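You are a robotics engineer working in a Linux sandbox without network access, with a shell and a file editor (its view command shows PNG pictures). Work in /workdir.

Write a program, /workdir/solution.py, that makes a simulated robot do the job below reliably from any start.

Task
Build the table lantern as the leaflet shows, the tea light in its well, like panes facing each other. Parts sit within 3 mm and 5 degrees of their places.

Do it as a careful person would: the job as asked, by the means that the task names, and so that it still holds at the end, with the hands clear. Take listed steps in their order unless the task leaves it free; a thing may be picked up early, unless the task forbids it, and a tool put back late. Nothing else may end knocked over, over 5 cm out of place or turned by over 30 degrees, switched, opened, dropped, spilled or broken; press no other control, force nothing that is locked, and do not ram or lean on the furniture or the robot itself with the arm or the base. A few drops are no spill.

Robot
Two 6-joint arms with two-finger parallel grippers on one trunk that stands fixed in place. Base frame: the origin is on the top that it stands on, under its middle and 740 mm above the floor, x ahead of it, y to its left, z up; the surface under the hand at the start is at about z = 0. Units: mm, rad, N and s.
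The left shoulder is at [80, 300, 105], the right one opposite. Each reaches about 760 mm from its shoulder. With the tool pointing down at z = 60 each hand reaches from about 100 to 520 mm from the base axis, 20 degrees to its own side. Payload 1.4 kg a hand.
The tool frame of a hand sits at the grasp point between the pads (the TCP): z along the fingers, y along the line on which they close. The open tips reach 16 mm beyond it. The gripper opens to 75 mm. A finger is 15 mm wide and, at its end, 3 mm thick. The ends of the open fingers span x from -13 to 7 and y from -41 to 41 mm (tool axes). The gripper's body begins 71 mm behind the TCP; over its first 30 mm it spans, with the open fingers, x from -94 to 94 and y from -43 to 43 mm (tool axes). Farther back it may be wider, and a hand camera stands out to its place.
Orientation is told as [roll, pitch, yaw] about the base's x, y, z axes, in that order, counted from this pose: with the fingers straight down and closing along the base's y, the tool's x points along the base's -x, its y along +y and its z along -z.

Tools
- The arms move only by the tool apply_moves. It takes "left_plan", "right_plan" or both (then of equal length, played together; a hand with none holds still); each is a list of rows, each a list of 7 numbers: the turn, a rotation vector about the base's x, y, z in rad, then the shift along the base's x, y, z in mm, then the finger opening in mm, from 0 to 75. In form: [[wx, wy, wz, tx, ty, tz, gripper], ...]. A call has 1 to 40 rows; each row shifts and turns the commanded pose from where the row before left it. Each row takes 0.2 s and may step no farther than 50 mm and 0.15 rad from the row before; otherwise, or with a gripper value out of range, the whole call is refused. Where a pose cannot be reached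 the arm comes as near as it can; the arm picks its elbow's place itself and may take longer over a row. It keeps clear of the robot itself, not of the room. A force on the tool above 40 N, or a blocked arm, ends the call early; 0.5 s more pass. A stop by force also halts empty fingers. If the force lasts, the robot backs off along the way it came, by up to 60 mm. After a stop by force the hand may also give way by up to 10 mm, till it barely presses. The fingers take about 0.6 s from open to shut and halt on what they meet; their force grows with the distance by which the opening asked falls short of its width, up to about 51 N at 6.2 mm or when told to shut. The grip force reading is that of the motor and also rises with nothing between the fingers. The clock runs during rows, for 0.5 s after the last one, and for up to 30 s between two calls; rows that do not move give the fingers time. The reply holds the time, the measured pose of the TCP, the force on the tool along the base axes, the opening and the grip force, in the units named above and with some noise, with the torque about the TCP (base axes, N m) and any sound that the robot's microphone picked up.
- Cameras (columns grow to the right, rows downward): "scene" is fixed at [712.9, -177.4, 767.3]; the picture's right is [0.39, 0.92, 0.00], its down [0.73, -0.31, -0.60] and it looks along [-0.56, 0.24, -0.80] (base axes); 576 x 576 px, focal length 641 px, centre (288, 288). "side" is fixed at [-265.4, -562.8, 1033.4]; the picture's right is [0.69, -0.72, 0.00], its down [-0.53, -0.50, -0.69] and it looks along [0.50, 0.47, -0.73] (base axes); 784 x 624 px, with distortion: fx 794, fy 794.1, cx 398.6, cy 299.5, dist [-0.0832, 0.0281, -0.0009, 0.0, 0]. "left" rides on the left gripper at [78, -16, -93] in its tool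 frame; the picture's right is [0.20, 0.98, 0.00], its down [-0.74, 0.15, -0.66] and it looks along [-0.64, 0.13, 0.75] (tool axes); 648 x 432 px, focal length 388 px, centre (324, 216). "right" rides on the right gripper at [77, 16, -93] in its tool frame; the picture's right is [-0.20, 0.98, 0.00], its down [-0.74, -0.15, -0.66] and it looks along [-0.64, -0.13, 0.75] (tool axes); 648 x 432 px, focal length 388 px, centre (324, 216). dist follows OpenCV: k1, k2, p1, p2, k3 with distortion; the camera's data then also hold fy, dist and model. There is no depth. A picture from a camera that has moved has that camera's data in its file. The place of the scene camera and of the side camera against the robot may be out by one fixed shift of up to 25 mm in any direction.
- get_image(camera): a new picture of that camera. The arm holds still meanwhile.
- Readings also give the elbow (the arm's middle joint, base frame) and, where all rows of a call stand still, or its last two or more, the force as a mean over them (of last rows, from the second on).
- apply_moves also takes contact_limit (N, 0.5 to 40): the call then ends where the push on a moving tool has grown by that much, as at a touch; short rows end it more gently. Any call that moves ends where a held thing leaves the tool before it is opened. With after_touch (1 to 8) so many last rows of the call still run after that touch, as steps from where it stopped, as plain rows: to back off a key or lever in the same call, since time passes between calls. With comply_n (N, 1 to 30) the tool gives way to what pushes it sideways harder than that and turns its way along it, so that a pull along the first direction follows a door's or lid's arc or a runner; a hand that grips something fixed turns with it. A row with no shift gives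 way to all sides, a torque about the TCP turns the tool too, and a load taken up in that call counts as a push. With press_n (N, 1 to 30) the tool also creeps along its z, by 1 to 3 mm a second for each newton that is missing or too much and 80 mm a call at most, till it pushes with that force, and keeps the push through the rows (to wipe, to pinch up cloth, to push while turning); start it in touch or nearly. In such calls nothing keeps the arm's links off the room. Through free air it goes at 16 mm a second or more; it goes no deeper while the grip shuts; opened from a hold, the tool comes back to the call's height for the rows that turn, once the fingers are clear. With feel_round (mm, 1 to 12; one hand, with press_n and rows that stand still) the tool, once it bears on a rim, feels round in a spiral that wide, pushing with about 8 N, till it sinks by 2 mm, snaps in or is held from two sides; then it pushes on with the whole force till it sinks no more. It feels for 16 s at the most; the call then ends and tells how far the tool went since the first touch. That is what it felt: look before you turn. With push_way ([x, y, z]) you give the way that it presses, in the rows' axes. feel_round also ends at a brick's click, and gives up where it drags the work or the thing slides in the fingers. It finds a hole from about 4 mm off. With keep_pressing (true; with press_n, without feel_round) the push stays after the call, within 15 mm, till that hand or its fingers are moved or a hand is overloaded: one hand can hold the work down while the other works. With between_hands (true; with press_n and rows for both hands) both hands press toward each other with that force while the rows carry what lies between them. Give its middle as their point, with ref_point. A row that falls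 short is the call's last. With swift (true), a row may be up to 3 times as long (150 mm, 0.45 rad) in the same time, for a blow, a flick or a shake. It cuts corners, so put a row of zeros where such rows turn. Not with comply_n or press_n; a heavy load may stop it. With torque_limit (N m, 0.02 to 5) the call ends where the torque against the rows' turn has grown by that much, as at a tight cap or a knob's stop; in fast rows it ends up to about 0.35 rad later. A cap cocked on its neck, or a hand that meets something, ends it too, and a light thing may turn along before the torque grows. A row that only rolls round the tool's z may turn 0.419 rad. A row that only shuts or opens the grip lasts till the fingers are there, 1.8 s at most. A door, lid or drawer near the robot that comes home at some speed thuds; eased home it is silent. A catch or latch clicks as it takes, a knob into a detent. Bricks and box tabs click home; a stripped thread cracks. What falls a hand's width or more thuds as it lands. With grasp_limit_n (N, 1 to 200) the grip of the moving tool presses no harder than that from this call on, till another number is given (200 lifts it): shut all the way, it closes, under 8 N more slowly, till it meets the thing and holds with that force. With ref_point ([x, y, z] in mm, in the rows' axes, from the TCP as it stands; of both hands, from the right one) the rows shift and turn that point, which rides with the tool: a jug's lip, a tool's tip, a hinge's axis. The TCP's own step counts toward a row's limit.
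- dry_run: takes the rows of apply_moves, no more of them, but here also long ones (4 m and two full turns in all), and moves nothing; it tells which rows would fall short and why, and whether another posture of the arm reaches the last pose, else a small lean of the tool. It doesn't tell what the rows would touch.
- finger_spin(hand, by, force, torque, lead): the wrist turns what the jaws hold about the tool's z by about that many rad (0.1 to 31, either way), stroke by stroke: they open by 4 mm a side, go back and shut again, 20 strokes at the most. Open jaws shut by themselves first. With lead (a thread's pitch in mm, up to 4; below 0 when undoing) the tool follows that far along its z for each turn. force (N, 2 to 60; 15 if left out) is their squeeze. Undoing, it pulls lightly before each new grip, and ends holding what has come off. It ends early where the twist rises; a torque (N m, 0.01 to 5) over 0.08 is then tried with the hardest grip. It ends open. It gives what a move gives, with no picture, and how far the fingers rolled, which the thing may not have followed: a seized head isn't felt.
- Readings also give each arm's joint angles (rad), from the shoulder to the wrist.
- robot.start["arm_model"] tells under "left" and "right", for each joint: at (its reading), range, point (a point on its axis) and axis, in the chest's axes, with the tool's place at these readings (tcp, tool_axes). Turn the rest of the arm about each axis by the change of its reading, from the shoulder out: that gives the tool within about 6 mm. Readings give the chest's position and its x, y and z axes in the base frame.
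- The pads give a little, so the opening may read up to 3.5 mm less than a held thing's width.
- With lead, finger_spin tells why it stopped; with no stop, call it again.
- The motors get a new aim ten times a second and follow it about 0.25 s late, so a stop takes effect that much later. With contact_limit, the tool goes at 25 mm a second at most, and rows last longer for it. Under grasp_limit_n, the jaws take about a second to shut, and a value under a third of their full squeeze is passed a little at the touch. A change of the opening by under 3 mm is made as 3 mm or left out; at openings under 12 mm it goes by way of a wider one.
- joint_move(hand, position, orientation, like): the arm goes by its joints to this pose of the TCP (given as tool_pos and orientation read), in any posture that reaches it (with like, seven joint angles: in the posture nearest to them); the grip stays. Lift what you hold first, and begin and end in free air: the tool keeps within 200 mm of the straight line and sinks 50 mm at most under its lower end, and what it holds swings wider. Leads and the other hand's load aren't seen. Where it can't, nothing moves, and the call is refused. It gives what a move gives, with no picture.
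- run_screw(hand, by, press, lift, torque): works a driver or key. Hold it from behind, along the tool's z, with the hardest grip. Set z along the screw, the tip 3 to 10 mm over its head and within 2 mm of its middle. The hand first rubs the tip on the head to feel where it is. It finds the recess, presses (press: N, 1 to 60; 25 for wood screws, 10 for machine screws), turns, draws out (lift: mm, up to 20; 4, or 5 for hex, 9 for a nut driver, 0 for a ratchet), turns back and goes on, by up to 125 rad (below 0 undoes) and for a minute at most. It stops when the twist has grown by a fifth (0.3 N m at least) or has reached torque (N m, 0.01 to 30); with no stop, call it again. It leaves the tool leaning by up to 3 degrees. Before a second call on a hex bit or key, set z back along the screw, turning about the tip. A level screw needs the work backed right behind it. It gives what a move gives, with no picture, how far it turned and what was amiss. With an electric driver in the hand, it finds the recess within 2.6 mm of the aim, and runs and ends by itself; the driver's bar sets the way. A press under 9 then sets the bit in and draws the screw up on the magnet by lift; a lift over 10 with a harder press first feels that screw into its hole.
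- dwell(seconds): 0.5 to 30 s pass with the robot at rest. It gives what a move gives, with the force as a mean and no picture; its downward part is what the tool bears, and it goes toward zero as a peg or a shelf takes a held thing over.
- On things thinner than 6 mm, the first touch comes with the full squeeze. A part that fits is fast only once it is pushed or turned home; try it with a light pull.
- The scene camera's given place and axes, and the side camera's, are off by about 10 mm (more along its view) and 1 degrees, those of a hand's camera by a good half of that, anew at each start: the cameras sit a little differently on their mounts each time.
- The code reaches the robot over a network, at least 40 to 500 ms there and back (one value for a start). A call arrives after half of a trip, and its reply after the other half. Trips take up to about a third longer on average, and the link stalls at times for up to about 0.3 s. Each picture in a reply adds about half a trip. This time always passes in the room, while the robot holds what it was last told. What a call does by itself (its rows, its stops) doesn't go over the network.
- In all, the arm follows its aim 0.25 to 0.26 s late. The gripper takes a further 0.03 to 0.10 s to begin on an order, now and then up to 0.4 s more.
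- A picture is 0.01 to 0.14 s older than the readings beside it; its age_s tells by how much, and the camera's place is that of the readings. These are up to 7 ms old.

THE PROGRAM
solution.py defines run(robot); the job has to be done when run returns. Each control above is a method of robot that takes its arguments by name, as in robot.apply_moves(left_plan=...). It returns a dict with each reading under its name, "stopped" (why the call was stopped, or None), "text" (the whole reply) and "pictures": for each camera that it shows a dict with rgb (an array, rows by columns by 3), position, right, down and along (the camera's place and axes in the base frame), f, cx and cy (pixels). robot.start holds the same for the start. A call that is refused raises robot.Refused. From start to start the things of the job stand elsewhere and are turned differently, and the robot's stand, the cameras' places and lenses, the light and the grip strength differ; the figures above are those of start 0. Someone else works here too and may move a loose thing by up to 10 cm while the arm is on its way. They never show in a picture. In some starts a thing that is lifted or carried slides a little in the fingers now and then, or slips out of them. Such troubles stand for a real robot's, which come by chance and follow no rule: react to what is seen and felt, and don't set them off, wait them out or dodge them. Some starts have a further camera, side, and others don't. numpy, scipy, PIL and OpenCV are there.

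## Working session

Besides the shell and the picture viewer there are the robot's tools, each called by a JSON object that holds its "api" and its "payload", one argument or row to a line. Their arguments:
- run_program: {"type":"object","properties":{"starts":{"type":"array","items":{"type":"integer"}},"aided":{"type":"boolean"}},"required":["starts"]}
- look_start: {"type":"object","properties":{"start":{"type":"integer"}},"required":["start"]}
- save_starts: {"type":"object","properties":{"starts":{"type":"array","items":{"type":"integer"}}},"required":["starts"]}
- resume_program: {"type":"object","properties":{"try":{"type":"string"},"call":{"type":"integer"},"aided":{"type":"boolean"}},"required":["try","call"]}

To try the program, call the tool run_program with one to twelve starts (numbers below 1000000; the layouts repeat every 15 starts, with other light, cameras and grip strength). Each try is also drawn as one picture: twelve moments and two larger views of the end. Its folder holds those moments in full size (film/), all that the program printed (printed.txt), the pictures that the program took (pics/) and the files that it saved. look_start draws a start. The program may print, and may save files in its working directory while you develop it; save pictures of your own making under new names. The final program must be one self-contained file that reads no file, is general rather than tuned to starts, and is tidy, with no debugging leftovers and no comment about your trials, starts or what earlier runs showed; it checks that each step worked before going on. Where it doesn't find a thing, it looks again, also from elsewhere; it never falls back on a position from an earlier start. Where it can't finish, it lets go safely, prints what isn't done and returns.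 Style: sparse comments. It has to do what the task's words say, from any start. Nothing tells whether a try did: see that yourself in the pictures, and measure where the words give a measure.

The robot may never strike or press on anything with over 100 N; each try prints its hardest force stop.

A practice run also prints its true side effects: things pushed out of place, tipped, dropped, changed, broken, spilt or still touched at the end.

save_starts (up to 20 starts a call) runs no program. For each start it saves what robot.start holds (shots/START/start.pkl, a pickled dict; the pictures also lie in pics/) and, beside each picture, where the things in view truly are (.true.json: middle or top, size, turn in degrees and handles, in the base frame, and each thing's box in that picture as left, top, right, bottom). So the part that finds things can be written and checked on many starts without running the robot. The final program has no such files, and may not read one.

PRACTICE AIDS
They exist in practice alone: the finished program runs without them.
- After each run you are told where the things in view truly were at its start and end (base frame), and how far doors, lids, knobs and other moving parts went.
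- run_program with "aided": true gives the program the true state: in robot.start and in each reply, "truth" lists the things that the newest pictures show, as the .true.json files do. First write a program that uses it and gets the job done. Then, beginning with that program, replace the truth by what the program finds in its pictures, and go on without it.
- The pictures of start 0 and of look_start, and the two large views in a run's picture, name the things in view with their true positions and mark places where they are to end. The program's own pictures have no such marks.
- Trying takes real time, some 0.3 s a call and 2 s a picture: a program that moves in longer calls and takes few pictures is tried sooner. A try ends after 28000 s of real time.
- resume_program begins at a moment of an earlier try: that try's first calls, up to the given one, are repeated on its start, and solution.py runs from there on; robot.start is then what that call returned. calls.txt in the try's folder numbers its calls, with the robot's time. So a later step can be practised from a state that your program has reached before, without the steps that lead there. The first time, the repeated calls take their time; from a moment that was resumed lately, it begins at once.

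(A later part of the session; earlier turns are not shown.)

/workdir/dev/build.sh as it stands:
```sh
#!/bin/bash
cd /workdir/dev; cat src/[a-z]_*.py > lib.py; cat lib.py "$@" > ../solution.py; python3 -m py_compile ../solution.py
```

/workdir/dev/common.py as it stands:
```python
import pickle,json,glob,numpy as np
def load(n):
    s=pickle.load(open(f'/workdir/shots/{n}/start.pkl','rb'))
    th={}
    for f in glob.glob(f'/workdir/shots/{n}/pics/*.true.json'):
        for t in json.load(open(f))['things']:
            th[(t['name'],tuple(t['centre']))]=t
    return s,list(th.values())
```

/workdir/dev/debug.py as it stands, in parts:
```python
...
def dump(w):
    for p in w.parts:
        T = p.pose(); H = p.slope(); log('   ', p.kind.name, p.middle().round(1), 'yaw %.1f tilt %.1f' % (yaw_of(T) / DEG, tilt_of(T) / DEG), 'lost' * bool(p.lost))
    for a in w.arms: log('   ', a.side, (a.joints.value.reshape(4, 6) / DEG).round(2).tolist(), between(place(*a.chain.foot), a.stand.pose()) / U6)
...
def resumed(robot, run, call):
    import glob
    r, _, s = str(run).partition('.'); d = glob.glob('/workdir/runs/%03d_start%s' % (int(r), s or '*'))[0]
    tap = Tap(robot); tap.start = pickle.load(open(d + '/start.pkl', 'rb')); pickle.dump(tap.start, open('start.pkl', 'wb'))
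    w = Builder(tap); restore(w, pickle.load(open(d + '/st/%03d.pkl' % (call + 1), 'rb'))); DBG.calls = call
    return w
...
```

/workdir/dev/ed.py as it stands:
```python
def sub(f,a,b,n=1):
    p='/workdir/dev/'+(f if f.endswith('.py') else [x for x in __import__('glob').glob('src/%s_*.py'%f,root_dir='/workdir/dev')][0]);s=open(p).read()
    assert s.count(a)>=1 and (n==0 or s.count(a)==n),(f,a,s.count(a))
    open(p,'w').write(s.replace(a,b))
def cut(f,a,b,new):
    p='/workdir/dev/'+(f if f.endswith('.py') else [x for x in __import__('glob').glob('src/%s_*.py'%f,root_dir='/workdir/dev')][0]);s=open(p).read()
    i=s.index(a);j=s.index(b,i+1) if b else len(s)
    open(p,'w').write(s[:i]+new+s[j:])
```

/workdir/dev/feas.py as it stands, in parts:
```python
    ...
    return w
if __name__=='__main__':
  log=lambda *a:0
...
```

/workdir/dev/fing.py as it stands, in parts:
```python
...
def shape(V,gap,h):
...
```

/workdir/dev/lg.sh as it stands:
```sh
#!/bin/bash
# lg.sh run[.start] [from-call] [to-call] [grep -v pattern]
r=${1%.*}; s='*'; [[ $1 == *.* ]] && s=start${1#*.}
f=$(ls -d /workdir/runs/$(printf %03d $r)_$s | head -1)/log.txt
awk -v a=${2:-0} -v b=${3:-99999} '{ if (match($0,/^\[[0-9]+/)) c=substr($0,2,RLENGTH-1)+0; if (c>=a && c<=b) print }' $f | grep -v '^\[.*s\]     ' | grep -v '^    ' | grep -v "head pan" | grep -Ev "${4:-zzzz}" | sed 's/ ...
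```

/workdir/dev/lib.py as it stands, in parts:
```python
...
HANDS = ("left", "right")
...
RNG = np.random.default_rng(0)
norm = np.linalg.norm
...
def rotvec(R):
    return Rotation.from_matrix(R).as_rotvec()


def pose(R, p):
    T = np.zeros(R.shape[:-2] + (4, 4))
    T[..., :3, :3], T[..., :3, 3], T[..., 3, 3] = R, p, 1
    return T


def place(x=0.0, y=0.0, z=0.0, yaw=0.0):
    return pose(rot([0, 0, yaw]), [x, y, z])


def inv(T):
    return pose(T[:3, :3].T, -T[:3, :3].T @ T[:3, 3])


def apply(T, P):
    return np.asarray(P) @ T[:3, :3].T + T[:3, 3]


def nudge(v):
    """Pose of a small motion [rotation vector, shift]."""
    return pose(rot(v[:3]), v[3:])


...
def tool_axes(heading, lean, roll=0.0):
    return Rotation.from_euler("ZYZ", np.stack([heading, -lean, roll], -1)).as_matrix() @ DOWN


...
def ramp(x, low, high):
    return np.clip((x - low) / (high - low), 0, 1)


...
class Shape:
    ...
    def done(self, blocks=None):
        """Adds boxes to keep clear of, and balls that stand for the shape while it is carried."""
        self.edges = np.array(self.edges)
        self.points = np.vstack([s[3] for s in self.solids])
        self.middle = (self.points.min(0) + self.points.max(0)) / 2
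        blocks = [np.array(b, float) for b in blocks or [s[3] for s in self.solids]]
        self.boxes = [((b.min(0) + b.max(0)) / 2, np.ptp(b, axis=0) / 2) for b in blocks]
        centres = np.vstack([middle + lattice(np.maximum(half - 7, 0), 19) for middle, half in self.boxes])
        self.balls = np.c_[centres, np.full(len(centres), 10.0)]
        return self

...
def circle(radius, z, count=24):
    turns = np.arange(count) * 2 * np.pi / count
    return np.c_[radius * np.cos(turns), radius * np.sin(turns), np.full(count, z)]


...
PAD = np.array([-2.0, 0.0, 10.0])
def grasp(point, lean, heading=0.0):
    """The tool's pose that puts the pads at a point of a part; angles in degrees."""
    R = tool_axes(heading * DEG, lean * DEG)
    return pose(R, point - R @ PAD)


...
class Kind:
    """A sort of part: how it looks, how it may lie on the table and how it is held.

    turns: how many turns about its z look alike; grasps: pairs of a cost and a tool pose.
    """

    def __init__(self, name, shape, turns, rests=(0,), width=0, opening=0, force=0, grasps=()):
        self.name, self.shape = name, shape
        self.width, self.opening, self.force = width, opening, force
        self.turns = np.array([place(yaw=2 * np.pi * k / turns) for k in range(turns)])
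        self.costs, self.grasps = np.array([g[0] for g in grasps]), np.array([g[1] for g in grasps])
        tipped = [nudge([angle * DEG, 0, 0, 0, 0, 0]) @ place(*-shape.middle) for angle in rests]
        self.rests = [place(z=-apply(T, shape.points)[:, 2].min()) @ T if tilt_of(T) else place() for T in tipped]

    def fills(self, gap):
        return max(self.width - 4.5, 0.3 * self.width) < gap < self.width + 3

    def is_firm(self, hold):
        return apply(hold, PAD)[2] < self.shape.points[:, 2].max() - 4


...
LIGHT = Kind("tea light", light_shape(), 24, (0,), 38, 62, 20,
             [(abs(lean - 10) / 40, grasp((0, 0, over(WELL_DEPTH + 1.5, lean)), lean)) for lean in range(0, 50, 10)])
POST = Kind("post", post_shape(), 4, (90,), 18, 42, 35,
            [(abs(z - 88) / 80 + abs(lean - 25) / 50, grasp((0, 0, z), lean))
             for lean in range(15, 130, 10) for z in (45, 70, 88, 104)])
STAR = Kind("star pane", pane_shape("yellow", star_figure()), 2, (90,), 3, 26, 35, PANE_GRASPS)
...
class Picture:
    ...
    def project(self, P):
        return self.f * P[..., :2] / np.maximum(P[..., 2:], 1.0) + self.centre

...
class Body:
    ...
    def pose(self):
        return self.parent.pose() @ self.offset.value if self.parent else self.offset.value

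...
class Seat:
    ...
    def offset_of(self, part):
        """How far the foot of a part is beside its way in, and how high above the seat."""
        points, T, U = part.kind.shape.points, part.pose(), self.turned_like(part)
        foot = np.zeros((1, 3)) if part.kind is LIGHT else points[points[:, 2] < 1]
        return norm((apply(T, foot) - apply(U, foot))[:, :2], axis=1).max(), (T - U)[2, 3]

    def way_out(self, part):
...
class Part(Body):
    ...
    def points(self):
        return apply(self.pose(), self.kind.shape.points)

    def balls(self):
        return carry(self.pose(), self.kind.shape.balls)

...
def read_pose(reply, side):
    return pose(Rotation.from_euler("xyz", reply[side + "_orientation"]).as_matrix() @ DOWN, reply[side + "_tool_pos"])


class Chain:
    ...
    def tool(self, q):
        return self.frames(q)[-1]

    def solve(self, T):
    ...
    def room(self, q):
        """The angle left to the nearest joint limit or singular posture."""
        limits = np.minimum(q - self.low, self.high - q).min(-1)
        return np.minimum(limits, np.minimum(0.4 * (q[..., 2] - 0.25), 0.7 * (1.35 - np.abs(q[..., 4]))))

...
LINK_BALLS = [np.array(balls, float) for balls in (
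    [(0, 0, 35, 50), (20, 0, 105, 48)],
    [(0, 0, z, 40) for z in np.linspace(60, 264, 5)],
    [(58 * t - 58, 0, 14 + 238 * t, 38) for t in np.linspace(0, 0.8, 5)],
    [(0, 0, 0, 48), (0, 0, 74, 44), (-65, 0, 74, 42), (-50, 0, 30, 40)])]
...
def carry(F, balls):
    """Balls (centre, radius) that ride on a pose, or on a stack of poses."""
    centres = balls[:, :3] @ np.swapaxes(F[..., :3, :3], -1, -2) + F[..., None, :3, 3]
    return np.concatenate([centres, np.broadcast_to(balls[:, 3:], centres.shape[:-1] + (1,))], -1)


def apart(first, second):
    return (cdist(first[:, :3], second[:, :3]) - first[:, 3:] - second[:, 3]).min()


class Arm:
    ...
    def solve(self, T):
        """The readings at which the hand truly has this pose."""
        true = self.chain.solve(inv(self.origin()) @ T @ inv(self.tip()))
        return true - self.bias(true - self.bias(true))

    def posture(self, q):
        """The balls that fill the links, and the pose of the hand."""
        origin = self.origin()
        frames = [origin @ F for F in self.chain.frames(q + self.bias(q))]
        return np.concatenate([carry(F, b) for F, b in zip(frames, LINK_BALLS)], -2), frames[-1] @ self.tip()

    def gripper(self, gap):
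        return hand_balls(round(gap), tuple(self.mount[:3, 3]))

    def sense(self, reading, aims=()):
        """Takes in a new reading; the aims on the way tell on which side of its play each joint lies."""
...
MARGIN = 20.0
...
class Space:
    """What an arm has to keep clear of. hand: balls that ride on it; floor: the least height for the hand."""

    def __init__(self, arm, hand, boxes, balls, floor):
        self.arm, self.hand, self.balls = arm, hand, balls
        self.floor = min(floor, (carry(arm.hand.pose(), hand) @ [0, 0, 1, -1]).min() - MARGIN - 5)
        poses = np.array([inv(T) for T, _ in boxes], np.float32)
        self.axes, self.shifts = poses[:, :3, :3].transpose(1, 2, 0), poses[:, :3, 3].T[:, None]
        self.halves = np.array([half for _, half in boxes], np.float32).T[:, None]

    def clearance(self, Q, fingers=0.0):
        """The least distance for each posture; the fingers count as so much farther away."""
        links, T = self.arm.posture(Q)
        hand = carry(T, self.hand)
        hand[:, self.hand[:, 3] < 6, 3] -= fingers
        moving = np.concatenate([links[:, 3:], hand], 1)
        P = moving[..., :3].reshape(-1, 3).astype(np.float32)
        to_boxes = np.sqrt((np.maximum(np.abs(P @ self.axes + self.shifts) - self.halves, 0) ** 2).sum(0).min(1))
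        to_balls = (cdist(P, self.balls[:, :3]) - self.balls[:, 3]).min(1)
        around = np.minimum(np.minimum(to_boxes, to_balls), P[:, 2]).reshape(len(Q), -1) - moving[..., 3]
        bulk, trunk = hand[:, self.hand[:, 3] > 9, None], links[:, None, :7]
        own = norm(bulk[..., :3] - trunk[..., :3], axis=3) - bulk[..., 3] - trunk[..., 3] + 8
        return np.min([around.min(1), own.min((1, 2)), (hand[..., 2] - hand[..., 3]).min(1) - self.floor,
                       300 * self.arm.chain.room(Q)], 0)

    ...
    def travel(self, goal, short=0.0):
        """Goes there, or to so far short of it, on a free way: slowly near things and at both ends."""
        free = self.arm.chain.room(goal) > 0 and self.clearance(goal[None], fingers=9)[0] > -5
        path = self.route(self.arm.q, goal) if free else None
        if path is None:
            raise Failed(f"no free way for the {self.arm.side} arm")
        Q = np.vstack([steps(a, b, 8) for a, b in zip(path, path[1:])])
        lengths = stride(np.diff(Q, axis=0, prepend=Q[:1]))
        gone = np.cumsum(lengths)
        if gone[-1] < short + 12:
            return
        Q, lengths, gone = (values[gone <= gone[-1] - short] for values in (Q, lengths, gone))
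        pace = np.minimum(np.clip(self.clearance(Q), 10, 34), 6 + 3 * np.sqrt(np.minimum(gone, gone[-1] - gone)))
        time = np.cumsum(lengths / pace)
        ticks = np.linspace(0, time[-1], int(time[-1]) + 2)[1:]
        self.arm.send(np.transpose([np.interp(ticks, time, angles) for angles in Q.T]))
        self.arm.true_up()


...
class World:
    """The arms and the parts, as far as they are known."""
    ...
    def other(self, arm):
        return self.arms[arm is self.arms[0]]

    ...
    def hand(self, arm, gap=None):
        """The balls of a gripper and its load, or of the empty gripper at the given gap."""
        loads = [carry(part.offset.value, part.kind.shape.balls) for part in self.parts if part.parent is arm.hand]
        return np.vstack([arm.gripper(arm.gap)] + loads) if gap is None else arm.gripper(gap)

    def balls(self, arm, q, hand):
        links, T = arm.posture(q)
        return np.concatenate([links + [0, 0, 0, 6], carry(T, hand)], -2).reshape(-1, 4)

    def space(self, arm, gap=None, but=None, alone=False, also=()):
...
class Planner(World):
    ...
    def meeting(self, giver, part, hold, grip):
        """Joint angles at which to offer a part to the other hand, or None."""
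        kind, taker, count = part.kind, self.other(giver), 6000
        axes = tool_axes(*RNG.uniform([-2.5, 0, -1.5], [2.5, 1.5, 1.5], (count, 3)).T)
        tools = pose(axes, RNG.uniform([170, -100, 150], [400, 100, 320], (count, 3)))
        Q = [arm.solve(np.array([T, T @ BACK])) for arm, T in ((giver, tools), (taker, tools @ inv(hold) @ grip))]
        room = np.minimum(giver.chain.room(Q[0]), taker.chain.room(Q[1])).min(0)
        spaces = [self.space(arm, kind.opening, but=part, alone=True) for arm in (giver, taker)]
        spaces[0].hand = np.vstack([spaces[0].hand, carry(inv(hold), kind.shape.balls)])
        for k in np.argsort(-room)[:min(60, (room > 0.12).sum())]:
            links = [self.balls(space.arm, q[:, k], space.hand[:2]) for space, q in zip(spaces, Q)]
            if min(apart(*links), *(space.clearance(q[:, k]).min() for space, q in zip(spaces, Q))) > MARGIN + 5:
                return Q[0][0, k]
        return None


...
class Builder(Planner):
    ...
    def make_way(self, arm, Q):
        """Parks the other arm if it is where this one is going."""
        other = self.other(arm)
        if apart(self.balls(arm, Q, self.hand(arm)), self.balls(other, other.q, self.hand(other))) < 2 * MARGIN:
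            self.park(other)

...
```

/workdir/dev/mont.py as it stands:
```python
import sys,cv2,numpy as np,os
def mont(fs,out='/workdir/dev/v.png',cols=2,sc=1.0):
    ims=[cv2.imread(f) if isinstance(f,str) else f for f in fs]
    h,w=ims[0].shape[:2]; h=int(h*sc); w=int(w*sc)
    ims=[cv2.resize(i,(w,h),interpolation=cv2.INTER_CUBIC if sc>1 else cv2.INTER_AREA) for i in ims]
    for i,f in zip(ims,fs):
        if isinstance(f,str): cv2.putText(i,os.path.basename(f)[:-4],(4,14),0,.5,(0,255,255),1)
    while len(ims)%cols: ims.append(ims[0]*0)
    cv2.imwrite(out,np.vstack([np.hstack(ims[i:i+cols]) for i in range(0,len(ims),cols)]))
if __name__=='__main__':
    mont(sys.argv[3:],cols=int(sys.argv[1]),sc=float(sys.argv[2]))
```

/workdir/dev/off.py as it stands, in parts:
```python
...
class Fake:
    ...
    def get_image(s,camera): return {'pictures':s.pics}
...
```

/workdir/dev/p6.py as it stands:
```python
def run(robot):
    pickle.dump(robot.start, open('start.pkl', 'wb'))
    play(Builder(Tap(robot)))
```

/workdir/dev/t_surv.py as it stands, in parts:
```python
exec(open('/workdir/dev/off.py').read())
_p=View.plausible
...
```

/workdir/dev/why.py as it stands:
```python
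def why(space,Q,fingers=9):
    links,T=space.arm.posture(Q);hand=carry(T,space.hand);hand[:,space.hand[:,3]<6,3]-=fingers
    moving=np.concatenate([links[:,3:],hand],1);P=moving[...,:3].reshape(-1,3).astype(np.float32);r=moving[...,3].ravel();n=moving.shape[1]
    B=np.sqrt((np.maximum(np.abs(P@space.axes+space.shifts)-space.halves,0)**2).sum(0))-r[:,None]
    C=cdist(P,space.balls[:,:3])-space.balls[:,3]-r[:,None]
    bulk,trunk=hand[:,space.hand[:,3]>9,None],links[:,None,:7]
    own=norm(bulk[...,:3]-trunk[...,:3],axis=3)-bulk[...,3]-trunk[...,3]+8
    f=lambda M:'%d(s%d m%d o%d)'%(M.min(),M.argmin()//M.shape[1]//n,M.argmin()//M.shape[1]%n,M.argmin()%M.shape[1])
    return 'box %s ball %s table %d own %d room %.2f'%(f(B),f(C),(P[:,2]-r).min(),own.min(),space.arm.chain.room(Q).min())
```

```bash
cd /workdir/dev && sed -n '/^def run(robot)/,$p' ../runs/024_start5/solution.py; python3 -c "
import pickle
for s in (4,5):
    d=pickle.load(open('../runs/024_start%d/dry.pkl'%s,'rb'));print(len(d),[getattr(x,'shape',x) for x in d[0]])" | cut -c1-600
```

```text
def run(robot):
    import pickle
    w=World(robot);out=[]
    for arm in w.arms:
      s=-np.sign(arm.chain.foot[1]);n=0
      while n<50:
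        q=RNG.uniform([0,-.8,.6,-.5,-1,-1.5],[0,1,2.5,1.7,1,1.5]);q[0]=s*.7
        B=w.balls(arm,q,arm.gripper(75))
        if B[2:,2].min()<15 or np.hypot(*(B[:,:2]-arm.chain.foot[:2]).T).max()<270: continue
        n+=1
        Q=np.vstack([np.linspace(arm.q,q,6)[1:],q+np.outer(np.arange(1,36)*.03*s,np.eye(6)[0])]);rows=[];C=arm.command
        for T in arm.chain.tool(Q):
            rows.append(np.r_[rotvec(T[:3,:3]@C[:3,:3].T),(T-C)[:3,3],75].tolist());C=T
        try: r=robot.dry_run(**{arm.side+'_plan':rows})
        except robot.Refused as e: print(e);continue
        out.append((arm.side,Q,r['text']))
    pickle.dump((robot.start,out),open('dry.pkl','wb'));print(out[0][2][:500])
2 ['stopped', 'text', 'clock', 'left_tool_pos', 'left_orientation', 'left_force', 'left_wrist_torque', 'left_finger_gap', 'left_grasp_force', 'left_joint angles', 'left_elbow', 'right_tool_pos', 'right_orientation', 'right_force', 'right_wrist_torque', 'right_finger_gap', 'right_grasp_force', 'right_joint angles', 'right_elbow', 'chest position', 'chest axes', 'head pan, tilt', 'truth', 'pictures', 'arm_model']
2 ['stopped', 'text', 'clock', 'left_tool_pos', 'left_orientation', 'left_force', 'left_wrist_torque', 'left_finger_gap', 'left_grasp_force', 'left_joint angles', 'left_elbow', 'right_tool_pos', 'right_orientation', 'right_force', 'right_wrist_torque', 'right_finger_gap', 'right_grasp_force', 'right_joint angles', 'right_elbow', 'chest position', 'chest axes', 'truth', 'pictures', 'arm_model']
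```

```bash
cd /workdir/dev && cat > p8.py <<'EOF'
def run(robot):
    import pickle,re
    w=World(robot);out=[]
    def sample(arm,zs,leans):
        while 1:
            p=RNG.uniform([120,-130,zs[0]],[420,130,zs[1]]);d=p-arm.chain.foot
            q=arm.chain.solve(pose(tool_axes(np.arctan2(d[1],d[0])+RNG.uniform(-1.5,1.5),RNG.uniform(*leans),RNG.uniform(-2,2)),p))
            if arm.chain.room(q)>.1 and w.balls(arm,q,arm.gripper(75))[2:,2].min()>15: return q
    while len(out)<150:
        a,b=w.arms[::RNG.choice([1,-1])]
        qa,qb=sample(a,(40,200),(0,1.2)),sample(b,(100,420),(-.3,1.4))
        A=w.balls(a,qa,a.gripper(75));Q=np.linspace(b.q,qb,60)
        d=np.array([apart(A,w.balls(b,q,b.gripper(75))) for q in Q])
        if d.min()>0 or d[0]<110: continue
        i,j=np.flatnonzero(d<100)[0],np.flatnonzero(d<=max(d.min(),-30))[0]
        Qb=np.vstack([np.linspace(b.q,Q[i],9)[1:],np.linspace(Q[i],Q[j],32)]);Qa=np.vstack([np.linspace(a.q,qa,9)[1:],[qa]*32]);kw={}
        for arm,Q in ((a,Qa),(b,Qb)):
            rows=[];C=arm.command
            for T in arm.chain.tool(Q):
                rows.append(np.r_[rotvec(T[:3,:3]@C[:3,:3].T),(T-C)[:3,3],75].tolist());C=T
            kw[arm.side+'_plan']=rows
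        try: r=robot.dry_run(**kw)
        except robot.Refused as e: print(e);continue
        out.append((a.side,qa,Qb,r['text']))
    pickle.dump((robot.start,out),open('dry.pkl','wb'));print({k:str(v)[:300] for k,v in r.items()})
    print(robot.dry_run(left_plan=[[0,0,0,0,0,5,75]]))
EOF
./build.sh p8.py
```

```text
(no output)
```

{"api": "run_program", "payload": {
  "starts": [4,5],
  "aided": true
}}

```text
start 4: the program ran to its end; ended at 21 s after 151 calls; force stops 0; side effects: none; picture: runs/028_start4/film.png
truly, at the start (base frame, mm): lantern base middle [380.0, -17.0, 10.0], turned -88.0 degrees; grooved post middle [415.0, 210.0, 77.0], turned -84.0 degrees; grooved post middle [421.0, 146.0, 77.0], turned -84.0 degrees; grooved post middle [485.0, 152.0, 77.0], turned -84.0 degrees; grooved post middle [478.0, 216.0, 77.0], turned -84.0 degrees; star pane middle [456.0, -130.0, 64.0], turned -2.0 degrees; heart pane middle [455.0, -175.0, 64.0], turned -2.0 degrees; star pane middle [453.0, -220.0, 64.0], turned -2.0 degrees; heart pane middle [452.0, -265.0, 64.0], turned -2.0 degrees; battery tea light middle [267.0, -127.0, 19.0], turned -99.0 degrees; top frame middle [273.0, 209.0, 8.0], turned -91.0 degrees; lantern roof middle [145.0, -134.0, 28.0], turned -125.0 degrees; pane holder middle [454.0, -198.0, 12.0], turned -92.0 degrees; post holder middle [450.0, 181.0, 11.0], turned -84.0 degrees; leaflet middle [640.0, 115.0, 133.0], turned -91.0 degrees
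truly, at the end (base frame, mm): lantern base middle [380.0, -17.0, 10.0], turned -88.0 degrees; grooved post middle [415.0, 210.0, 77.0], turned -84.0 degrees; grooved post middle [421.0, 146.0, 77.0], turned -84.0 degrees; grooved post middle [485.0, 152.0, 77.0], turned -84.0 degrees; grooved post middle [478.0, 216.0, 77.0], turned -84.0 degrees; star pane middle [456.0, -130.0, 64.0], turned -2.0 degrees; heart pane middle [455.0, -175.0, 64.0], turned -2.0 degrees; star pane middle [453.0, -220.0, 64.0], turned -2.0 degrees; heart pane middle [452.0, -265.0, 64.0], turned -2.0 degrees; battery tea light middle [267.0, -127.0, 19.0], turned -99.0 degrees; top frame middle [273.0, 209.0, 8.0], turned -91.0 degrees; lantern roof middle [145.0, -134.0, 28.0], turned -125.0 degrees; pane holder middle [454.0, -198.0, 12.0], turned -92.0 degrees; post holder middle [450.0, 181.0, 11.0], turned -84.0 degrees; leaflet middle [640.0, 115.0, 133.0], turned -91.0 degrees
se', 'centre': [380.0, -17.0, 10.0], 'size': [132.0, 132.0, 20.0], 'yaw': -88.0, 'tilt': 0, 'foot_top_z': [0.0, 20.0]}, {'name': 'grooved post', 'centre': [415.0, 210.0, 77.0], 'size': [18.0, 18.0, 132.0], 'yaw': -84.0, 'tilt': 0, 'foot_top_z': [11.0, 143.0]}, {'name': 'grooved ", 'pictures': '{}'}
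{'stopped': None, 'text': 'every row is in reach', 'every row is in reach': '', 'truth': [{'name': 'lantern base', 'centre': [380.0, -17.0, 10.0], 'size': [132.0, 132.0, 20.0], 'yaw': -88.0, 'tilt': 0, 'foot_top_z': [0.0, 20.0]}, {'name': 'grooved post', 'centre': [415.0, 210.0, 77.0], 'size': [18.0, 18.0, 132.0], 'yaw': -84.0, 'tilt': 0, 'foot_top_z': [11.0, 143.0]}, {'name': 'grooved post', 'centre': [421.0, 146.0, 77.0], 'size': [18.0, 18.0, 132.0], 'yaw': -84.0, 'tilt': 0, 'foot_top_z': [11.0, 143.0]}, {'name': 'grooved post', 'centre': [485.0, 152.0, 77.0], 'size': [18.0, 18.0, 132.0], 'yaw': -84.0, 'tilt': 0, 'foot_top_z': [11.0, 143.0]}, {'name': 'grooved post', 'centre': [478.0, 216.0, 77.0], 'size': [18.0, 18.0, 132.0], 'yaw': -84.0, 'tilt': 0, 'foot_top_z': [11.0, 143.0]}, {'name': 'star pane', 'centre': [456.0, -130.0, 64.0], 'size': [92.0, 3.0, 108.0], 'yaw': -2.0, 'tilt': 0, 'foot_top_z': [10.0, 118.0]}, {'name': 'heart pane', 'centre': [455.0, -175.0, 64.0], 'size': [92.0, 3.0, 108.0], 'yaw': -2.0, 'tilt': 0, 'foot_top_z': [10.0, 118.0]}, {'name': 'star pane', 'centre': [453.0, -220.0, 64.0], 'size': [92.0, 3.0, 108.0], 'yaw': -2.0, 'tilt': 0, 'foot_top_z': [10.0, 118.0]}, {'name': 'heart pane', 'centre': [452.0, -265.0, 64.0], 'size': [92.0, 3.0, 108.0], 'yaw': -2.0, 'tilt': 0, 'foot_top_z': [10.0, 118.0]}, {'name': 'battery tea light', 'centre': [267.0, -127.0, 19.0], 'size': [38.0, 38.0, 37.0], 'yaw': -99.0, 'tilt': 0, 'foot_top_z': [0.0, 37.0]}, {'name': 'top frame', 'centre': [273.0, 209.0, 8.0], 'size': [132.0, 132.0, 16.0], 'yaw': -91.0, 'tilt': 0, 'foot_top_z': [0.0, 16.0]}, {'name': 'lantern roof', 'centre': [145.0, -134.0, 28.0], 'size': [120.0, 120.0, 56.0], 'yaw': -125.0, 'tilt': 0, 'foot_top_z': [0.0, 56.0]}, {'name': 'pane holder', 'centre': [454.0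, -198.0, 12.0], 'size': [190.0, 120.0, 24.0], 'yaw': -92.0, 'tilt': 0, 'foot_top_z': [0.0, 24.0]}, {'name': 'post holder', 'centre': [450.0, 181.0, 11.0], 'size': [120.0, 120.0, 22.0], 'yaw': -84.0, 'tilt': 0, 'foot_top_z': [0.0, 22.0]}, {'name': 'leaflet', 'centre': [640.0, 115.0, 133.0], 'size': [420.0, 193.0, 265.0], 'yaw': -91.0, 'tilt': 0, 'foot_top_z': [0.0, 265.0]}], 'pictures': {}}

start 5: the program ran to its end; ended at 65 s after 151 calls; force stops 0; side effects: none; picture: runs/028_start5/film.png
truly, at the start (base frame, mm): lantern base middle [306.0, -4.0, 10.0], turned -73.0 degrees; grooved post middle [334.0, 226.0, 77.0], turned -84.0 degrees; grooved post middle [341.0, 162.0, 77.0], turned -84.0 degrees; grooved post middle [405.0, 169.0, 77.0], turned -84.0 degrees; grooved post middle [398.0, 233.0, 77.0], turned -84.0 degrees; star pane middle [385.0, -159.0, 64.0], turned -1.0 degrees; heart pane middle [385.0, -204.0, 64.0], turned 0.0 degrees; star pane middle [384.0, -245.0, 64.0], turned 0.0 degrees; heart pane middle [384.0, -293.0, 64.0], turned 0.0 degrees; battery tea light middle [241.0, -133.0, 19.0], turned -125.0 degrees; top frame middle [187.0, 173.0, 8.0], turned -91.0 degrees; lantern roof middle [125.0, -138.0, 28.0], turned -97.0 degrees; pane holder middle [384.0, -226.0, 12.0], turned -90.0 degrees; post holder middle [370.0, 197.0, 11.0], turned -84.0 degrees; leaflet middle [582.0, -13.0, 133.0], turned -87.0 degrees
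truly, at the end (base frame, mm): lantern base middle [306.0, -4.0, 10.0], turned -73.0 degrees; grooved post middle [334.0, 226.0, 77.0], turned -84.0 degrees; grooved post middle [341.0, 162.0, 77.0], turned -84.0 degrees; grooved post middle [405.0, 169.0, 77.0], turned -84.0 degrees; grooved post middle [398.0, 233.0, 77.0], turned -84.0 degrees; star pane middle [385.0, -159.0, 64.0], turned -1.0 degrees; heart pane middle [385.0, -204.0, 64.0], turned 0.0 degrees; star pane middle [384.0, -245.0, 64.0], turned 0.0 degrees; heart pane middle [384.0, -294.0, 64.0], turned 0.0 degrees; battery tea light middle [241.0, -133.0, 19.0], turned -125.0 degrees; top frame middle [187.0, 173.0, 8.0], turned -91.0 degrees; lantern roof middle [125.0, -138.0, 28.0], turned -97.0 degrees; pane holder middle [384.0, -226.0, 12.0], turned -90.0 degrees; post holder middle [370.0, 197.0, 11.0], turned -84.0 degrees; leaflet middle [582.0, -13.0, 133.0], turned -87.0 degrees
n base', 'centre': [306.0, -4.0, 10.0], 'size': [132.0, 132.0, 20.0], 'yaw': -73.0, 'tilt': 0, 'foot_top_z': [0.0, 20.0]}, {'name': 'grooved post', 'centre': [334.0, 226.0, 77.0], 'size': [18.0, 18.0, 132.0], 'yaw': -84.0, 'tilt': 0, 'foot_top_z': [11.0, 143.0]}, {'name': 'grooved p", 'pictures': '{}'}
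{'stopped': None, 'text': 'every row is in reach', 'every row is in reach': '', 'truth': [{'name': 'lantern base', 'centre': [306.0, -4.0, 10.0], 'size': [132.0, 132.0, 20.0], 'yaw': -73.0, 'tilt': 0, 'foot_top_z': [0.0, 20.0]}, {'name': 'grooved post', 'centre': [334.0, 226.0, 77.0], 'size': [18.0, 18.0, 132.0], 'yaw': -84.0, 'tilt': 0, 'foot_top_z': [11.0, 143.0]}, {'name': 'grooved post', 'centre': [341.0, 162.0, 77.0], 'size': [18.0, 18.0, 132.0], 'yaw': -84.0, 'tilt': 0, 'foot_top_z': [11.0, 143.0]}, {'name': 'grooved post', 'centre': [405.0, 169.0, 77.0], 'size': [18.0, 18.0, 132.0], 'yaw': -84.0, 'tilt': 0, 'foot_top_z': [11.0, 143.0]}, {'name': 'grooved post', 'centre': [398.0, 233.0, 77.0], 'size': [18.0, 18.0, 132.0], 'yaw': -84.0, 'tilt': 0, 'foot_top_z': [11.0, 143.0]}, {'name': 'star pane', 'centre': [385.0, -159.0, 64.0], 'size': [92.0, 3.0, 108.0], 'yaw': -1.0, 'tilt': 0, 'foot_top_z': [10.0, 118.0]}, {'name': 'heart pane', 'centre': [385.0, -204.0, 64.0], 'size': [92.0, 3.0, 108.0], 'yaw': 0.0, 'tilt': 0, 'foot_top_z': [10.0, 118.0]}, {'name': 'star pane', 'centre': [384.0, -245.0, 64.0], 'size': [92.0, 3.0, 108.0], 'yaw': 0.0, 'tilt': 5, 'foot_top_z': [10.0, 118.0]}, {'name': 'heart pane', 'centre': [384.0, -294.0, 64.0], 'size': [92.0, 3.0, 108.0], 'yaw': 0.0, 'tilt': 0, 'foot_top_z': [10.0, 118.0]}, {'name': 'battery tea light', 'centre': [241.0, -133.0, 19.0], 'size': [38.0, 38.0, 37.0], 'yaw': -125.0, 'tilt': 0, 'foot_top_z': [0.0, 37.0]}, {'name': 'top frame', 'centre': [187.0, 173.0, 8.0], 'size': [132.0, 132.0, 16.0], 'yaw': -91.0, 'tilt': 0, 'foot_top_z': [0.0, 16.0]}, {'name': 'lantern roof', 'centre': [125.0, -138.0, 28.0], 'size': [120.0, 120.0, 56.0], 'yaw': -97.0, 'tilt': 0, 'foot_top_z': [0.0, 56.0]}, {'name': 'pane holder', 'centre': [384.0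, -226.0, 12.0], 'size': [190.0, 120.0, 24.0], 'yaw': -90.0, 'tilt': 0, 'foot_top_z': [0.0, 24.0]}, {'name': 'post holder', 'centre': [370.0, 197.0, 11.0], 'size': [120.0, 120.0, 22.0], 'yaw': -84.0, 'tilt': 0, 'foot_top_z': [0.0, 22.0]}, {'name': 'leaflet', 'centre': [582.0, -13.0, 133.0], 'size': [420.0, 193.0, 265.0], 'yaw': -87.0, 'tilt': 0, 'foot_top_z': [0.0, 265.0]}], 'pictures': {}}
```

```bash
cd /workdir/dev && ./build.sh debug.py p6.py; cat > t_dry.py <<'EOF'
exec(open('/workdir/dev/off.py').read())
import re
names=['b0','b1']+['u%d'%i for i in range(5)]+['f%d'%i for i in range(len(LINK_BALLS[2]))]+['w%d'%i for i in range(len(LINK_BALLS[3]))]
rows=[];DATA=[]
for s in (4,5):
    start,out=pickle.load(open('/workdir/runs/028_start%d/dry.pkl'%s,'rb'));w=World(Fake(start))
    for side,qa,Qb,t in out:
        a=w.arms[HANDS.index(side)];b=w.other(a)
        for x in (a,b): x.joints.value*=0
        m=re.findall(r'row (\d+): ([^;]*);',t)
        A=w.balls(a,qa,a.gripper(75))
        if m:
            k,y=min((int(k),y) for k,y in m)
            if 'other arm' not in y or k<=9: 
                rows.append((999,k,y[-12:]));continue
            DATA.append((a,b,qa,Qb[8:k-1],Qb[k-1]))
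            B=w.balls(b,Qb[k-1],b.gripper(75));D=cdist(A[:,:3],B[:,:3])-A[:,3:]-B[:,3];i,j=np.unravel_index(D.argmin(),D.shape)
            nm=lambda i:names[i] if i<len(names) else 'h'+str(a.gripper(75)[i-len(names),:3].round().astype(int).tolist()).replace(' ','')
            rows.append((round(D.min()),nm(i),nm(j)))
        else: DATA.append((a,b,qa,Qb[8:],None));rows.append((-999,round(min(apart(A,w.balls(b,q,b.gripper(75))) for q in Qb[8:]))))
if __name__=='__main__':
  from collections import Counter
  print(Counter(r[2] for r in rows if r[0]==999),[r[1] for r in rows if r[0]==-999])
  r=sorted((r for r in rows if abs(r[0])<999),reverse=True);print(len(r),np.percentile([x[0] for x in r],[0,25,50,75,90,100]));print(*['%d %s %s;'%x for x in r[:60]])
EOF
python3 t_dry.py | cut -c1-2500
```

```text
Counter({"robot's body": 2}) [-17, -31, -32, -34, -30, -34, -35, -34, -31, -32, -31, -25, -37, -17, -13, -33, -31, -31, -30, -29, -17, -33, -31, -32, -22, -32, -15, -30, -19, -20, -31, -10, -35, -32, -24, -29, -34, -32, -32, -34, -28, -31, -16, -21, -33, -11, -30, -32, -25, -9, -32, -12, -21, -17, -15, -22, -19, -2, -2, -35, -30, -30, -31, -5, -33, -16, -32, -4, -26, -27, -32, -34, -35, -31, -25, -34, -34, -27, -30, -15, -8, -35, -32, -31, -31, -32, -17, -32, -33, -35, -31, -36, -32, -31, -15, -33, -32, -30, -24, -38, -17, -13, -33, -33, -18, -32, -29, -30, -29, -30, -17, -35, -31, -33, -22, -30, -32, -13, -15, -19, -37, -9, -35, -33, -23, -29, -31, -31, -32, -33, -34, -29, -16, -21, -33, -11, -34, -31, -34, -39, -29, -25, -9, -35, -14, -21, -17, -13, -22, -19, -2, -2, -30, -34, -35, -32, -31, -32, -5, -33, -16, -34, -29, -4, -26, -27]
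132 [-38. -28. -22. -16. -11.   1.]
1 w2 h[5,-39,14]; 1 h[-47,-48,-40] w1; 1 h[-47,-48,-40] w1; 0 w2 h[5,-39,14]; -5 w2 h[-73,-14,-87]; -8 w3 h[-47,-48,-40]; -8 w2 h[-5,39,14]; -10 w3 h[-6,52,-58]; -10 w2 h[-6,52,-58]; -10 w2 h[-47,-48,-40]; -11 w2 h[4,40,4]; -11 w2 h[-73,-78,-87]; -11 w2 h[-47,-48,-40]; -11 w2 h[-3,48,-40]; -11 h[-73,-78,-87] h[86,-15,-101]; -12 w2 h[3,41,-3]; -12 w2 h[0,45,-24]; -13 w2 h[85,15,-101]; -13 w2 h[85,15,-101]; -13 w2 h[0,-45,-24]; -13 w2 h[-6,-52,-58]; -13 h[85,15,-101] w1; -14 w2 h[86,-15,-101]; -14 w2 h[86,-15,-101]; -15 w2 h[85,15,-101]; -15 w2 h[-73,-78,-87]; -15 w2 h[-15,78,-87]; -15 w1 h[-73,-78,-87]; -15 w1 h[-73,-78,-87]; -16 w3 h[-73,-78,-87]; -16 w2 h[86,-15,-101]; -16 w2 h[-44,-78,-87]; -16 h[85,15,-101] w1; -16 h[4,40,10] h[-73,-78,-87]; -16 h[-73,47,-87] w2; -17 h[-5,39,14] w2; -18 w2 w0; -18 w2 w0; -18 w2 h[85,15,-101]; -18 w2 h[85,15,-101]; -18 w2 h[-44,-78,-87]; -18 w2 h[-15,-78,-87]; -18 w0 w0; -18 h[4,40,10] h[-73,-78,-87]; -18 h[-73,78,-87] h[-15,-47,-87]; -18 h[-13,40,4] w1; -19 w2 w2; -19 w2 f4; -19 w2 f4; -19 h[-73,78,-87] w2; -19 h[-73,78,-87] h[-15,-47,-87]; -19 h[-73,47,-87] w2; -19 h[-60,52,-58] h[-15,-14,-87]; -19 h[-15,78,-87] h[-19,-41,-3]; -20 h[-73,-78,-87] w1; -21 w2 w0; -21 w0 w2; -21 w0 h[-73,78,-87]; -21 h[-9,40,10] w1; -21 h[-60,-52,-58] h[-73,78,-87];
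```

```bash
cd /workdir/dev && cat > p8.py <<'EOF'
def run(robot):
    import pickle,re
    w = resumed(robot, '27.35', 44)
    names=['b0','b1']+['u%d'%i for i in range(5)]+['f%d'%i for i in range(len(LINK_BALLS[2]))]+['w%d'%i for i in range(len(LINK_BALLS[3]))]
    for a in w.arms:
        a.command=read_pose(robot.start,a.side);a.sense(a.command);print(a.q,robot.start[a.side+'_joint angles'],a.hand.pose()[:3,3],a.command[:3,3])
    A,B=(w.balls(a,a.q,a.gripper(a.gap)) for a in w.arms)
    D=cdist(A[:,:3],B[:,:3])-A[:,3:]-B[:,3]
    nm=lambda i:names[i] if i<len(names) else 'h'+str(a.gripper(75)[i-len(names),:3].round().astype(int).tolist()).replace(' ','')
    for k in np.argsort(D.ravel())[:5]:
        i,j=np.unravel_index(k,D.shape);print(D[i,j].round(),nm(i),nm(j),A[i],B[j])
    for cam in ('scene','side','left'):
        try: p=robot.get_image(camera=cam)['pictures'][cam]
        except Exception: continue
        pic=Picture(p);im=np.ascontiguousarray(np.asarray(p['rgb'])[...,::-1])
        for b in (np.vstack([A,B]) if cam!='left' else B):
            C=apply(inv(pic.told),b[:3])
            if C[2]>30: cv2.circle(im,tuple(pic.project(C).astype(int).tolist()),int(b[3]*pic.f/C[2]),(0,0,255),1)
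        cv2.imwrite('b_%s.png'%cam,im)
EOF
./build.sh debug.py p8.py
```

```text
(no output)
```

{"api": "resume_program", "payload": {
  "try": "027_start35",
  "call": 46
}}

```text
start 35: the program ran to its end; ended at 100 s after 3 calls; force stops 0; side effects: lantern light is still touched; picture: runs/029_start35/film.png
truly, at the start (base frame, mm): lantern base middle [306.0, -4.0, 10.0], turned -73.0 degrees; grooved post middle [334.0, 226.0, 77.0], turned -84.0 degrees; grooved post middle [341.0, 162.0, 77.0], turned -84.0 degrees; grooved post middle [405.0, 169.0, 77.0], turned -84.0 degrees; grooved post middle [398.0, 233.0, 77.0], turned -84.0 degrees; star pane middle [385.0, -159.0, 64.0], turned -1.0 degrees; heart pane middle [385.0, -204.0, 64.0], turned -1.0 degrees; star pane middle [384.0, -245.0, 64.0], turned 0.0 degrees; heart pane middle [384.0, -294.0, 64.0], turned 0.0 degrees; battery tea light middle [241.0, -133.0, 19.0], turned -125.0 degrees; top frame middle [187.0, 173.0, 8.0], turned -91.0 degrees; lantern roof middle [125.0, -138.0, 28.0], turned -97.0 degrees; pane holder middle [384.0, -226.0, 12.0], turned -90.0 degrees; post holder middle [370.0, 197.0, 11.0], turned -84.0 degrees; leaflet middle [582.0, -13.0, 133.0], turned -87.0 degrees
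truly, at the end (base frame, mm): lantern base middle [306.0, -4.0, 10.0], turned -73.0 degrees; grooved post middle [334.0, 226.0, 77.0], turned -84.0 degrees; grooved post middle [341.0, 162.0, 77.0], turned -84.0 degrees; grooved post middle [405.0, 169.0, 77.0], turned -84.0 degrees; grooved post middle [398.0, 233.0, 77.0], turned -84.0 degrees; star pane middle [385.0, -159.0, 64.0], turned -1.0 degrees; heart pane middle [385.0, -204.0, 64.0], turned -1.0 degrees; star pane middle [384.0, -245.0, 64.0], turned 0.0 degrees; heart pane middle [384.0, -294.0, 64.0], turned 0.0 degrees; battery tea light middle [306.0, -6.0, 58.0], turned -10.0 degrees; top frame middle [187.0, 173.0, 8.0], turned -91.0 degrees; lantern roof middle [125.0, -138.0, 28.0], turned -97.0 degrees; post holder middle [370.0, 197.0, 11.0], turned -84.0 degrees; pane holder middle [384.0, -226.0, 12.0], turned -90.0 degrees; leaflet middle [582.0, -13.0, 133.0], turned -87.0 degrees
[-1.24 -0.11  1.2   1.53 -0.45 -0.63] [1.234, -0.11, 0.0, 1.44, 1.293, 2.023, 0.625] [195.55  19.68 266.49] [205.7  33.1 262.6]
[ 0.95  0.39  1.33  1.28 -0.15 -1.14] [0.944, 0.391, 0.0, 1.569, 1.038, 1.419, -1.134] [311.12 -10.07  61.59] [298.1   5.   67.4]
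19.0 h[-60,-52,-58] f3 [176.51 -30.16 349.02  16.  ] [243.2  -71.21 343.21  44.  ]
22.0 h[-73,-78,-87] f2 [155.49 -49.47 379.07  20.  ] [ 216.74 -107.79  362.24   44.  ]
23.0 h[-47,-48,-40] f3 [179.93 -27.6  326.7   12.  ] [243.2  -71.21 343.21  44.  ]
25.0 h[-35,45,-24] w0 [225.74  53.62 308.16   8.  ] [296.2    2.1  305.12  54.  ]
26.0 h[-47,48,-40] w0 [225.72  57.44 327.88  12.  ] [296.2    2.1  305.12  54.  ]
```

```bash
cd /workdir/dev && python3 mont.py 3 0.8 ../runs/029_start35/b_*.png
```

```text
(no output)
```

View /workdir/dev/v.png

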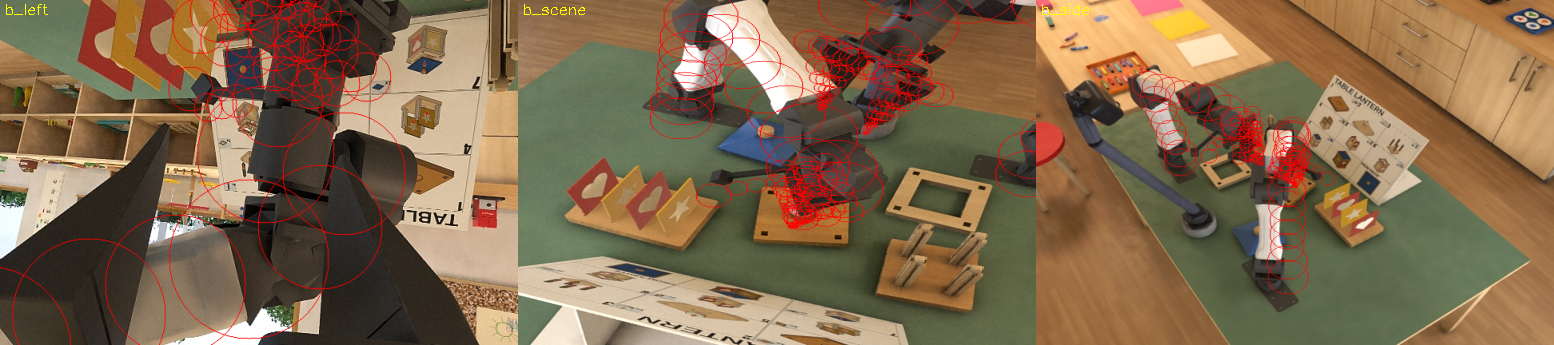

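```bash
cd /workdir/dev && cat > /tmp/e.py <<'EOF'
from ed import *
sub('g','''    """What an arm has to keep clear of. hand: balls that ride on it; floor: the least height for the hand."""
''','''    """What an arm has to keep clear of. hand: the balls of its gripper and load; floor: the hand's least height."""
''')
sub('g','''    def clearance(self, Q, fingers=0.0):
        """The least distance for each posture; the fingers count as so much farther away."""
        links, T = self.arm.posture(Q)
        hand = carry(T, self.hand)
        hand[:, self.hand[:, 3] < 6, 3] -= fingers
''','''    def clearance(self, Q, fingers=0.0, load=0.0):
        """The least distance for each posture; the fingers and the load count as so much farther away."""
        links, T = self.arm.posture(Q)
        hand = carry(T, self.hand)
        hand[..., 3] -= fingers * (self.hand[:, 3] < 6) + load * (self.hand[:, 3] == LOAD_BALL)
''')
sub('g','self.clearance(goal[None], fingers=9)[0]','self.clearance(goal[None], fingers=9, load=99)[0]')
sub('b','''np.full(len(centres), 10.0)''','''np.full(len(centres), LOAD_BALL)''')
sub('b','''UP = np''','''LOAD_BALL = 10.0
UP = np''')
sub('i','''        return np.concatenate([links + [0, 0, 0, 6], carry(T, hand)], -2).reshape(-1, 4)
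''','''        balls = np.concatenate([links, carry(T, hand)], -2).reshape(-1, 4)
        # The robot keeps its arms apart by their readings, which are off.
        return balls + np.outer(ramp(balls[:, 3], LOAD_BALL, 38), [0, 0, 0, 18])
''')
sub('j','''            links = [self.balls(space.arm, q[:, k], space.hand[:2]) for space, q in zip(spaces, Q)]
            if min(apart(*links), *(space.clearance(q[:, k]).min() for space, q in zip(spaces, Q))) > MARGIN + 5:
''','''            links = [self.balls(space.arm, q[:, k], space.hand[:2]) for space, q in zip(spaces, Q)]
            read = [carry(arm.chain.tool(q[0, k]), arm.gripper(kind.opening)) for arm, q in zip((giver, taker), Q)]
            clear = min(space.clearance(q[:, k]).min() for space, q in zip(spaces, Q))
            if apart(*links) > 5 and apart(*read) > -5 and clear > MARGIN + 5:
''')
sub('k','self.balls(other, other.q, self.hand(other))) < 2 * MARGIN','self.balls(other, other.q, self.hand(other))) < 2 * MARGIN')
# flips
sub('c','''    turns: how many turns about its z look alike; grasps: pairs of a cost and a tool pose.''','''    turns: how many turns about its z look alike; rests: the angles by which it may lie tipped;
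    grasps: pairs of a cost and a tool pose; ends: 2 if it is the same upside down.''')
sub('c','force=0, grasps=()):','force=0, grasps=(), ends=1):')
sub('c','''        self.turns = np.array([place(yaw=2 * np.pi * k / turns) for k in range(turns)])
''','''        flips = place(), nudge(np.r_[np.pi, 0, 0, 2 * shape.middle])
        self.turns = np.array([place(yaw=2 * np.pi * k / turns) @ flip for flip in flips[:ends] for k in range(turns)])
''')
sub('c','''        return apply(hold, PAD)[2] < self.shape.points[:, 2].max() - 4''','''        return 0 < apply(hold, PAD)[2] < self.shape.points[:, 2].max() - 4''')
sub('c','''            [(abs(z - 88) / 80 + abs(lean - 25) / 50, grasp((0, 0, z), lean))
             for lean in range(15, 130, 10) for z in (45, 70, 88, 104)])''','''            [(abs(z - 88) / 80 + abs(lean - 25) / 50, grasp((-2.5 * (lean > 40), 0, z), lean))
             for lean in range(15, 130, 10) for z in (45, 70, 88, 104)], ends=2)''')
sub('e','''        foot = np.zeros((1, 3)) if part.kind is LIGHT else points[points[:, 2] < 1]
        return norm((apply(T, foot) - apply(U, foot))[:, :2], axis=1).max(), (T - U)[2, 3]
''','''        heights = apply(U, points)[:, 2]
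        foot = np.zeros((1, 3)) if part.kind is LIGHT else points[heights < heights.min() + 1]
        off = apply(T, foot) - apply(U, foot)
        return norm(off[:, :2], axis=1).max(), off[:, 2].mean()
''')
EOF
PYTHONPATH=. python3 /tmp/e.py; ./build.sh debug.py p6.py; cat feas.py | head -40; W=220 N=20 ./lg.sh 26.13 270 290;  python3 -c "
exec(open('lib.py').read()); print(POST.grasps[16].round(2))"
```

```text
exec(open('/workdir/dev/off.py').read())
def truth_world(n):
    start,truth=load(n);w=Builder(Fake(start));w.floor=-50.
    for a in w.arms:
        x,y,_=a.chain.foot;a.q=a.solve(pose(tool_axes(np.sign(y)*.4,.4),[x+290,1.4*y,240]))
    for t in truth:
        k=TN.get(t['name'])
        for p in w.parts[:6]:
            if p.kind.name==k:
                p.offset.value=place(*t['centre'][:2],0,(t['yaw']+90)*DEG);p.lost=False
    for t in truth:
        if t['name'] in('star pane','heart pane'):
            min(w.parts[10:],key=lambda p:norm(p.middle()-t['centre'])).kind=STAR if 'star' in t['name'] else HEART
    w.find([])
    return w
if __name__=='__main__':
  log=lambda *a:0
  for n in map(int,sys.argv[1:]):
    w=truth_world(n);out=[];t0=time.time()
    def fill(part,seat):
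        try:
            arm,grip=w.choose(part,seat);m=w.seat_merits(arm,part,seat,grip).max()
            d=lambda g:'%d,%d/%d'%(apply(g,PAD)[0]*np.sign(g[0,2]),apply(g,PAD)[2],np.arccos(-g[2,2])/DEG+.1)
            s='%s %s %s'%(part.kind.name[:3],arm.side[0],d(grip))
            _,_,mt=w.plan(arm,part,grip[None],np.zeros(1),seat)
            if mt:
                q,grip=mt;s+=' >> '+d(grip);arm=w.other(arm)
            m=w.seat_merits(arm,part,seat,grip)
            out.append(s+' %.1f'%m.max()+' DROP%d'%SLIDES[m.max((1,2)).argmax()]*bool(m.max((1,2)).argmax()))
        except Failed as e: out.append('**FAIL '+part.kind.name)
        part.parent=w.base;part.offset.value=seat.offset;part.seat=seat
    w.fill=fill;w.survey=lambda:0;w.park=lambda a:0
    w.build();print(n,'%.0fs'%(time.time()-t0),' | '.join(out),flush=True)
[270 442s] glide right z 139.2 err [-1.6 -0.2 -4.7] [-0.2 0.4 0.1] lead [-1 -7 -16 8 -2 -1] F [1.0, 0.6, -4.3] gap 2.3
[271 442s] look right star p 0.83/22; heart 0.69/42; heart 0.72/12; star p 0.74/11 
[271 442s] hold: pad [27 -0 95.8] up in tool [-54.2 -0 ]
[272 448s] travel left [350 417 239] q [0.39 0.07 1.05 1.6 0.02 -0.03] lead [7 8 -12 8 7 7] rt 6.8 dt 6.2
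[273 450s] REPLY {'stopped': 'stopped in row 6 (right hand): the held thing left the tool; the commanded pose is now the measured one'}
[273 450s] FAILED in travel the right arm stopped: stopped in row 6 (right hand): the held thing left the tool; the commanded pose is now the measured one
[275 453s] fingers right 26 -> 26.1 0.1 moved [0 0 0]
[276 456s] glide right z 216.8 err [1.2 -2.6 -3.5] [-0.2 0 -0.2] lead [6 -3 -20 20 6 9] F [0.1, -1.1, -2.8] gap 26.1
[276 456s] RECOVER star pane lost [('star pane', [393.0, -106.0, 64.0], -9.0, 0), ('heart pan', [386.0, -150.0, 64.0], -9.0, 0), ('star pane', [377.0, -195.0, 93.0], -9.0, 0), ('heart pan', [372.0, -239.0, 64.0], -9.0, 0
[276 456s] travel left [350 417 239] q [0.39 0.07 1.05 1.6 0.02 -0.03] lead [7 8 -12 8 7 7] rt 0.0 dt 0.0
[277 460s] travel right [325 -189 201] q [0.11 0.01 1.31 1.63 -0.28 0.8 ] lead [-0 5 -5 3 -8 11] rt 2.7 dt 4.4
[278 462s] fingers right 75.0 -> 74.8 0.0 moved [0.2 0.2 0.4]
[279 462s] look right pane h 0.96/35; heart 0.83/27; heart 0.84/18; star p 0.83/19; star p 0.97/35 
[279 462s] FAILED in choose no hold takes the star pane to its seat
[279 462s] RECOVER star pane [('star pane', [393.0, -106.0, 64.0], -9.0, 0), ('heart pan', [386.0, -150.0, 64.0], -9.0, 0), ('star pane', [487.0, -298.0, 2.0], 7.0, 90), ('heart pan', [370.0, -239.0, 64.0], -9.0, 0), ('p
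[279 462s] FAILED in choose no hold takes the star pane to its seat
[279 462s] RECOVER star pane [('star pane', [393.0, -106.0, 64.0], -9.0, 0), ('heart pan', [386.0, -150.0, 64.0], -9.0, 0), ('star pane', [487.0, -298.0, 2.0], 7.0, 90), ('heart pan', [370.0, -239.0, 64.0], -9.0, 0), ('p
[279 462s] FAILED in choose no hold takes the star pane to its seat
[279 462s] RECOVER star pane [('star pane', [393.0, -106.0, 64.0], -9.0, 0), ('heart pan', [386.0, -150.0, 64.0], -9.0, 0), ('star pane', [487.0, -298.0, 2.0], 7.0, 90), ('heart pan', [370.0, -239.0, 64.0], -9.0, 0), ('p
[279 462s] FAILED in choose no hold takes the star pane to its seat
[[ -0.57   0.     0.82 -11.84]
 [  0.     1.     0.     0.  ]
 [ -0.82   0.    -0.57  49.1 ]
 [  0.     0.     0.     1.  ]]
```

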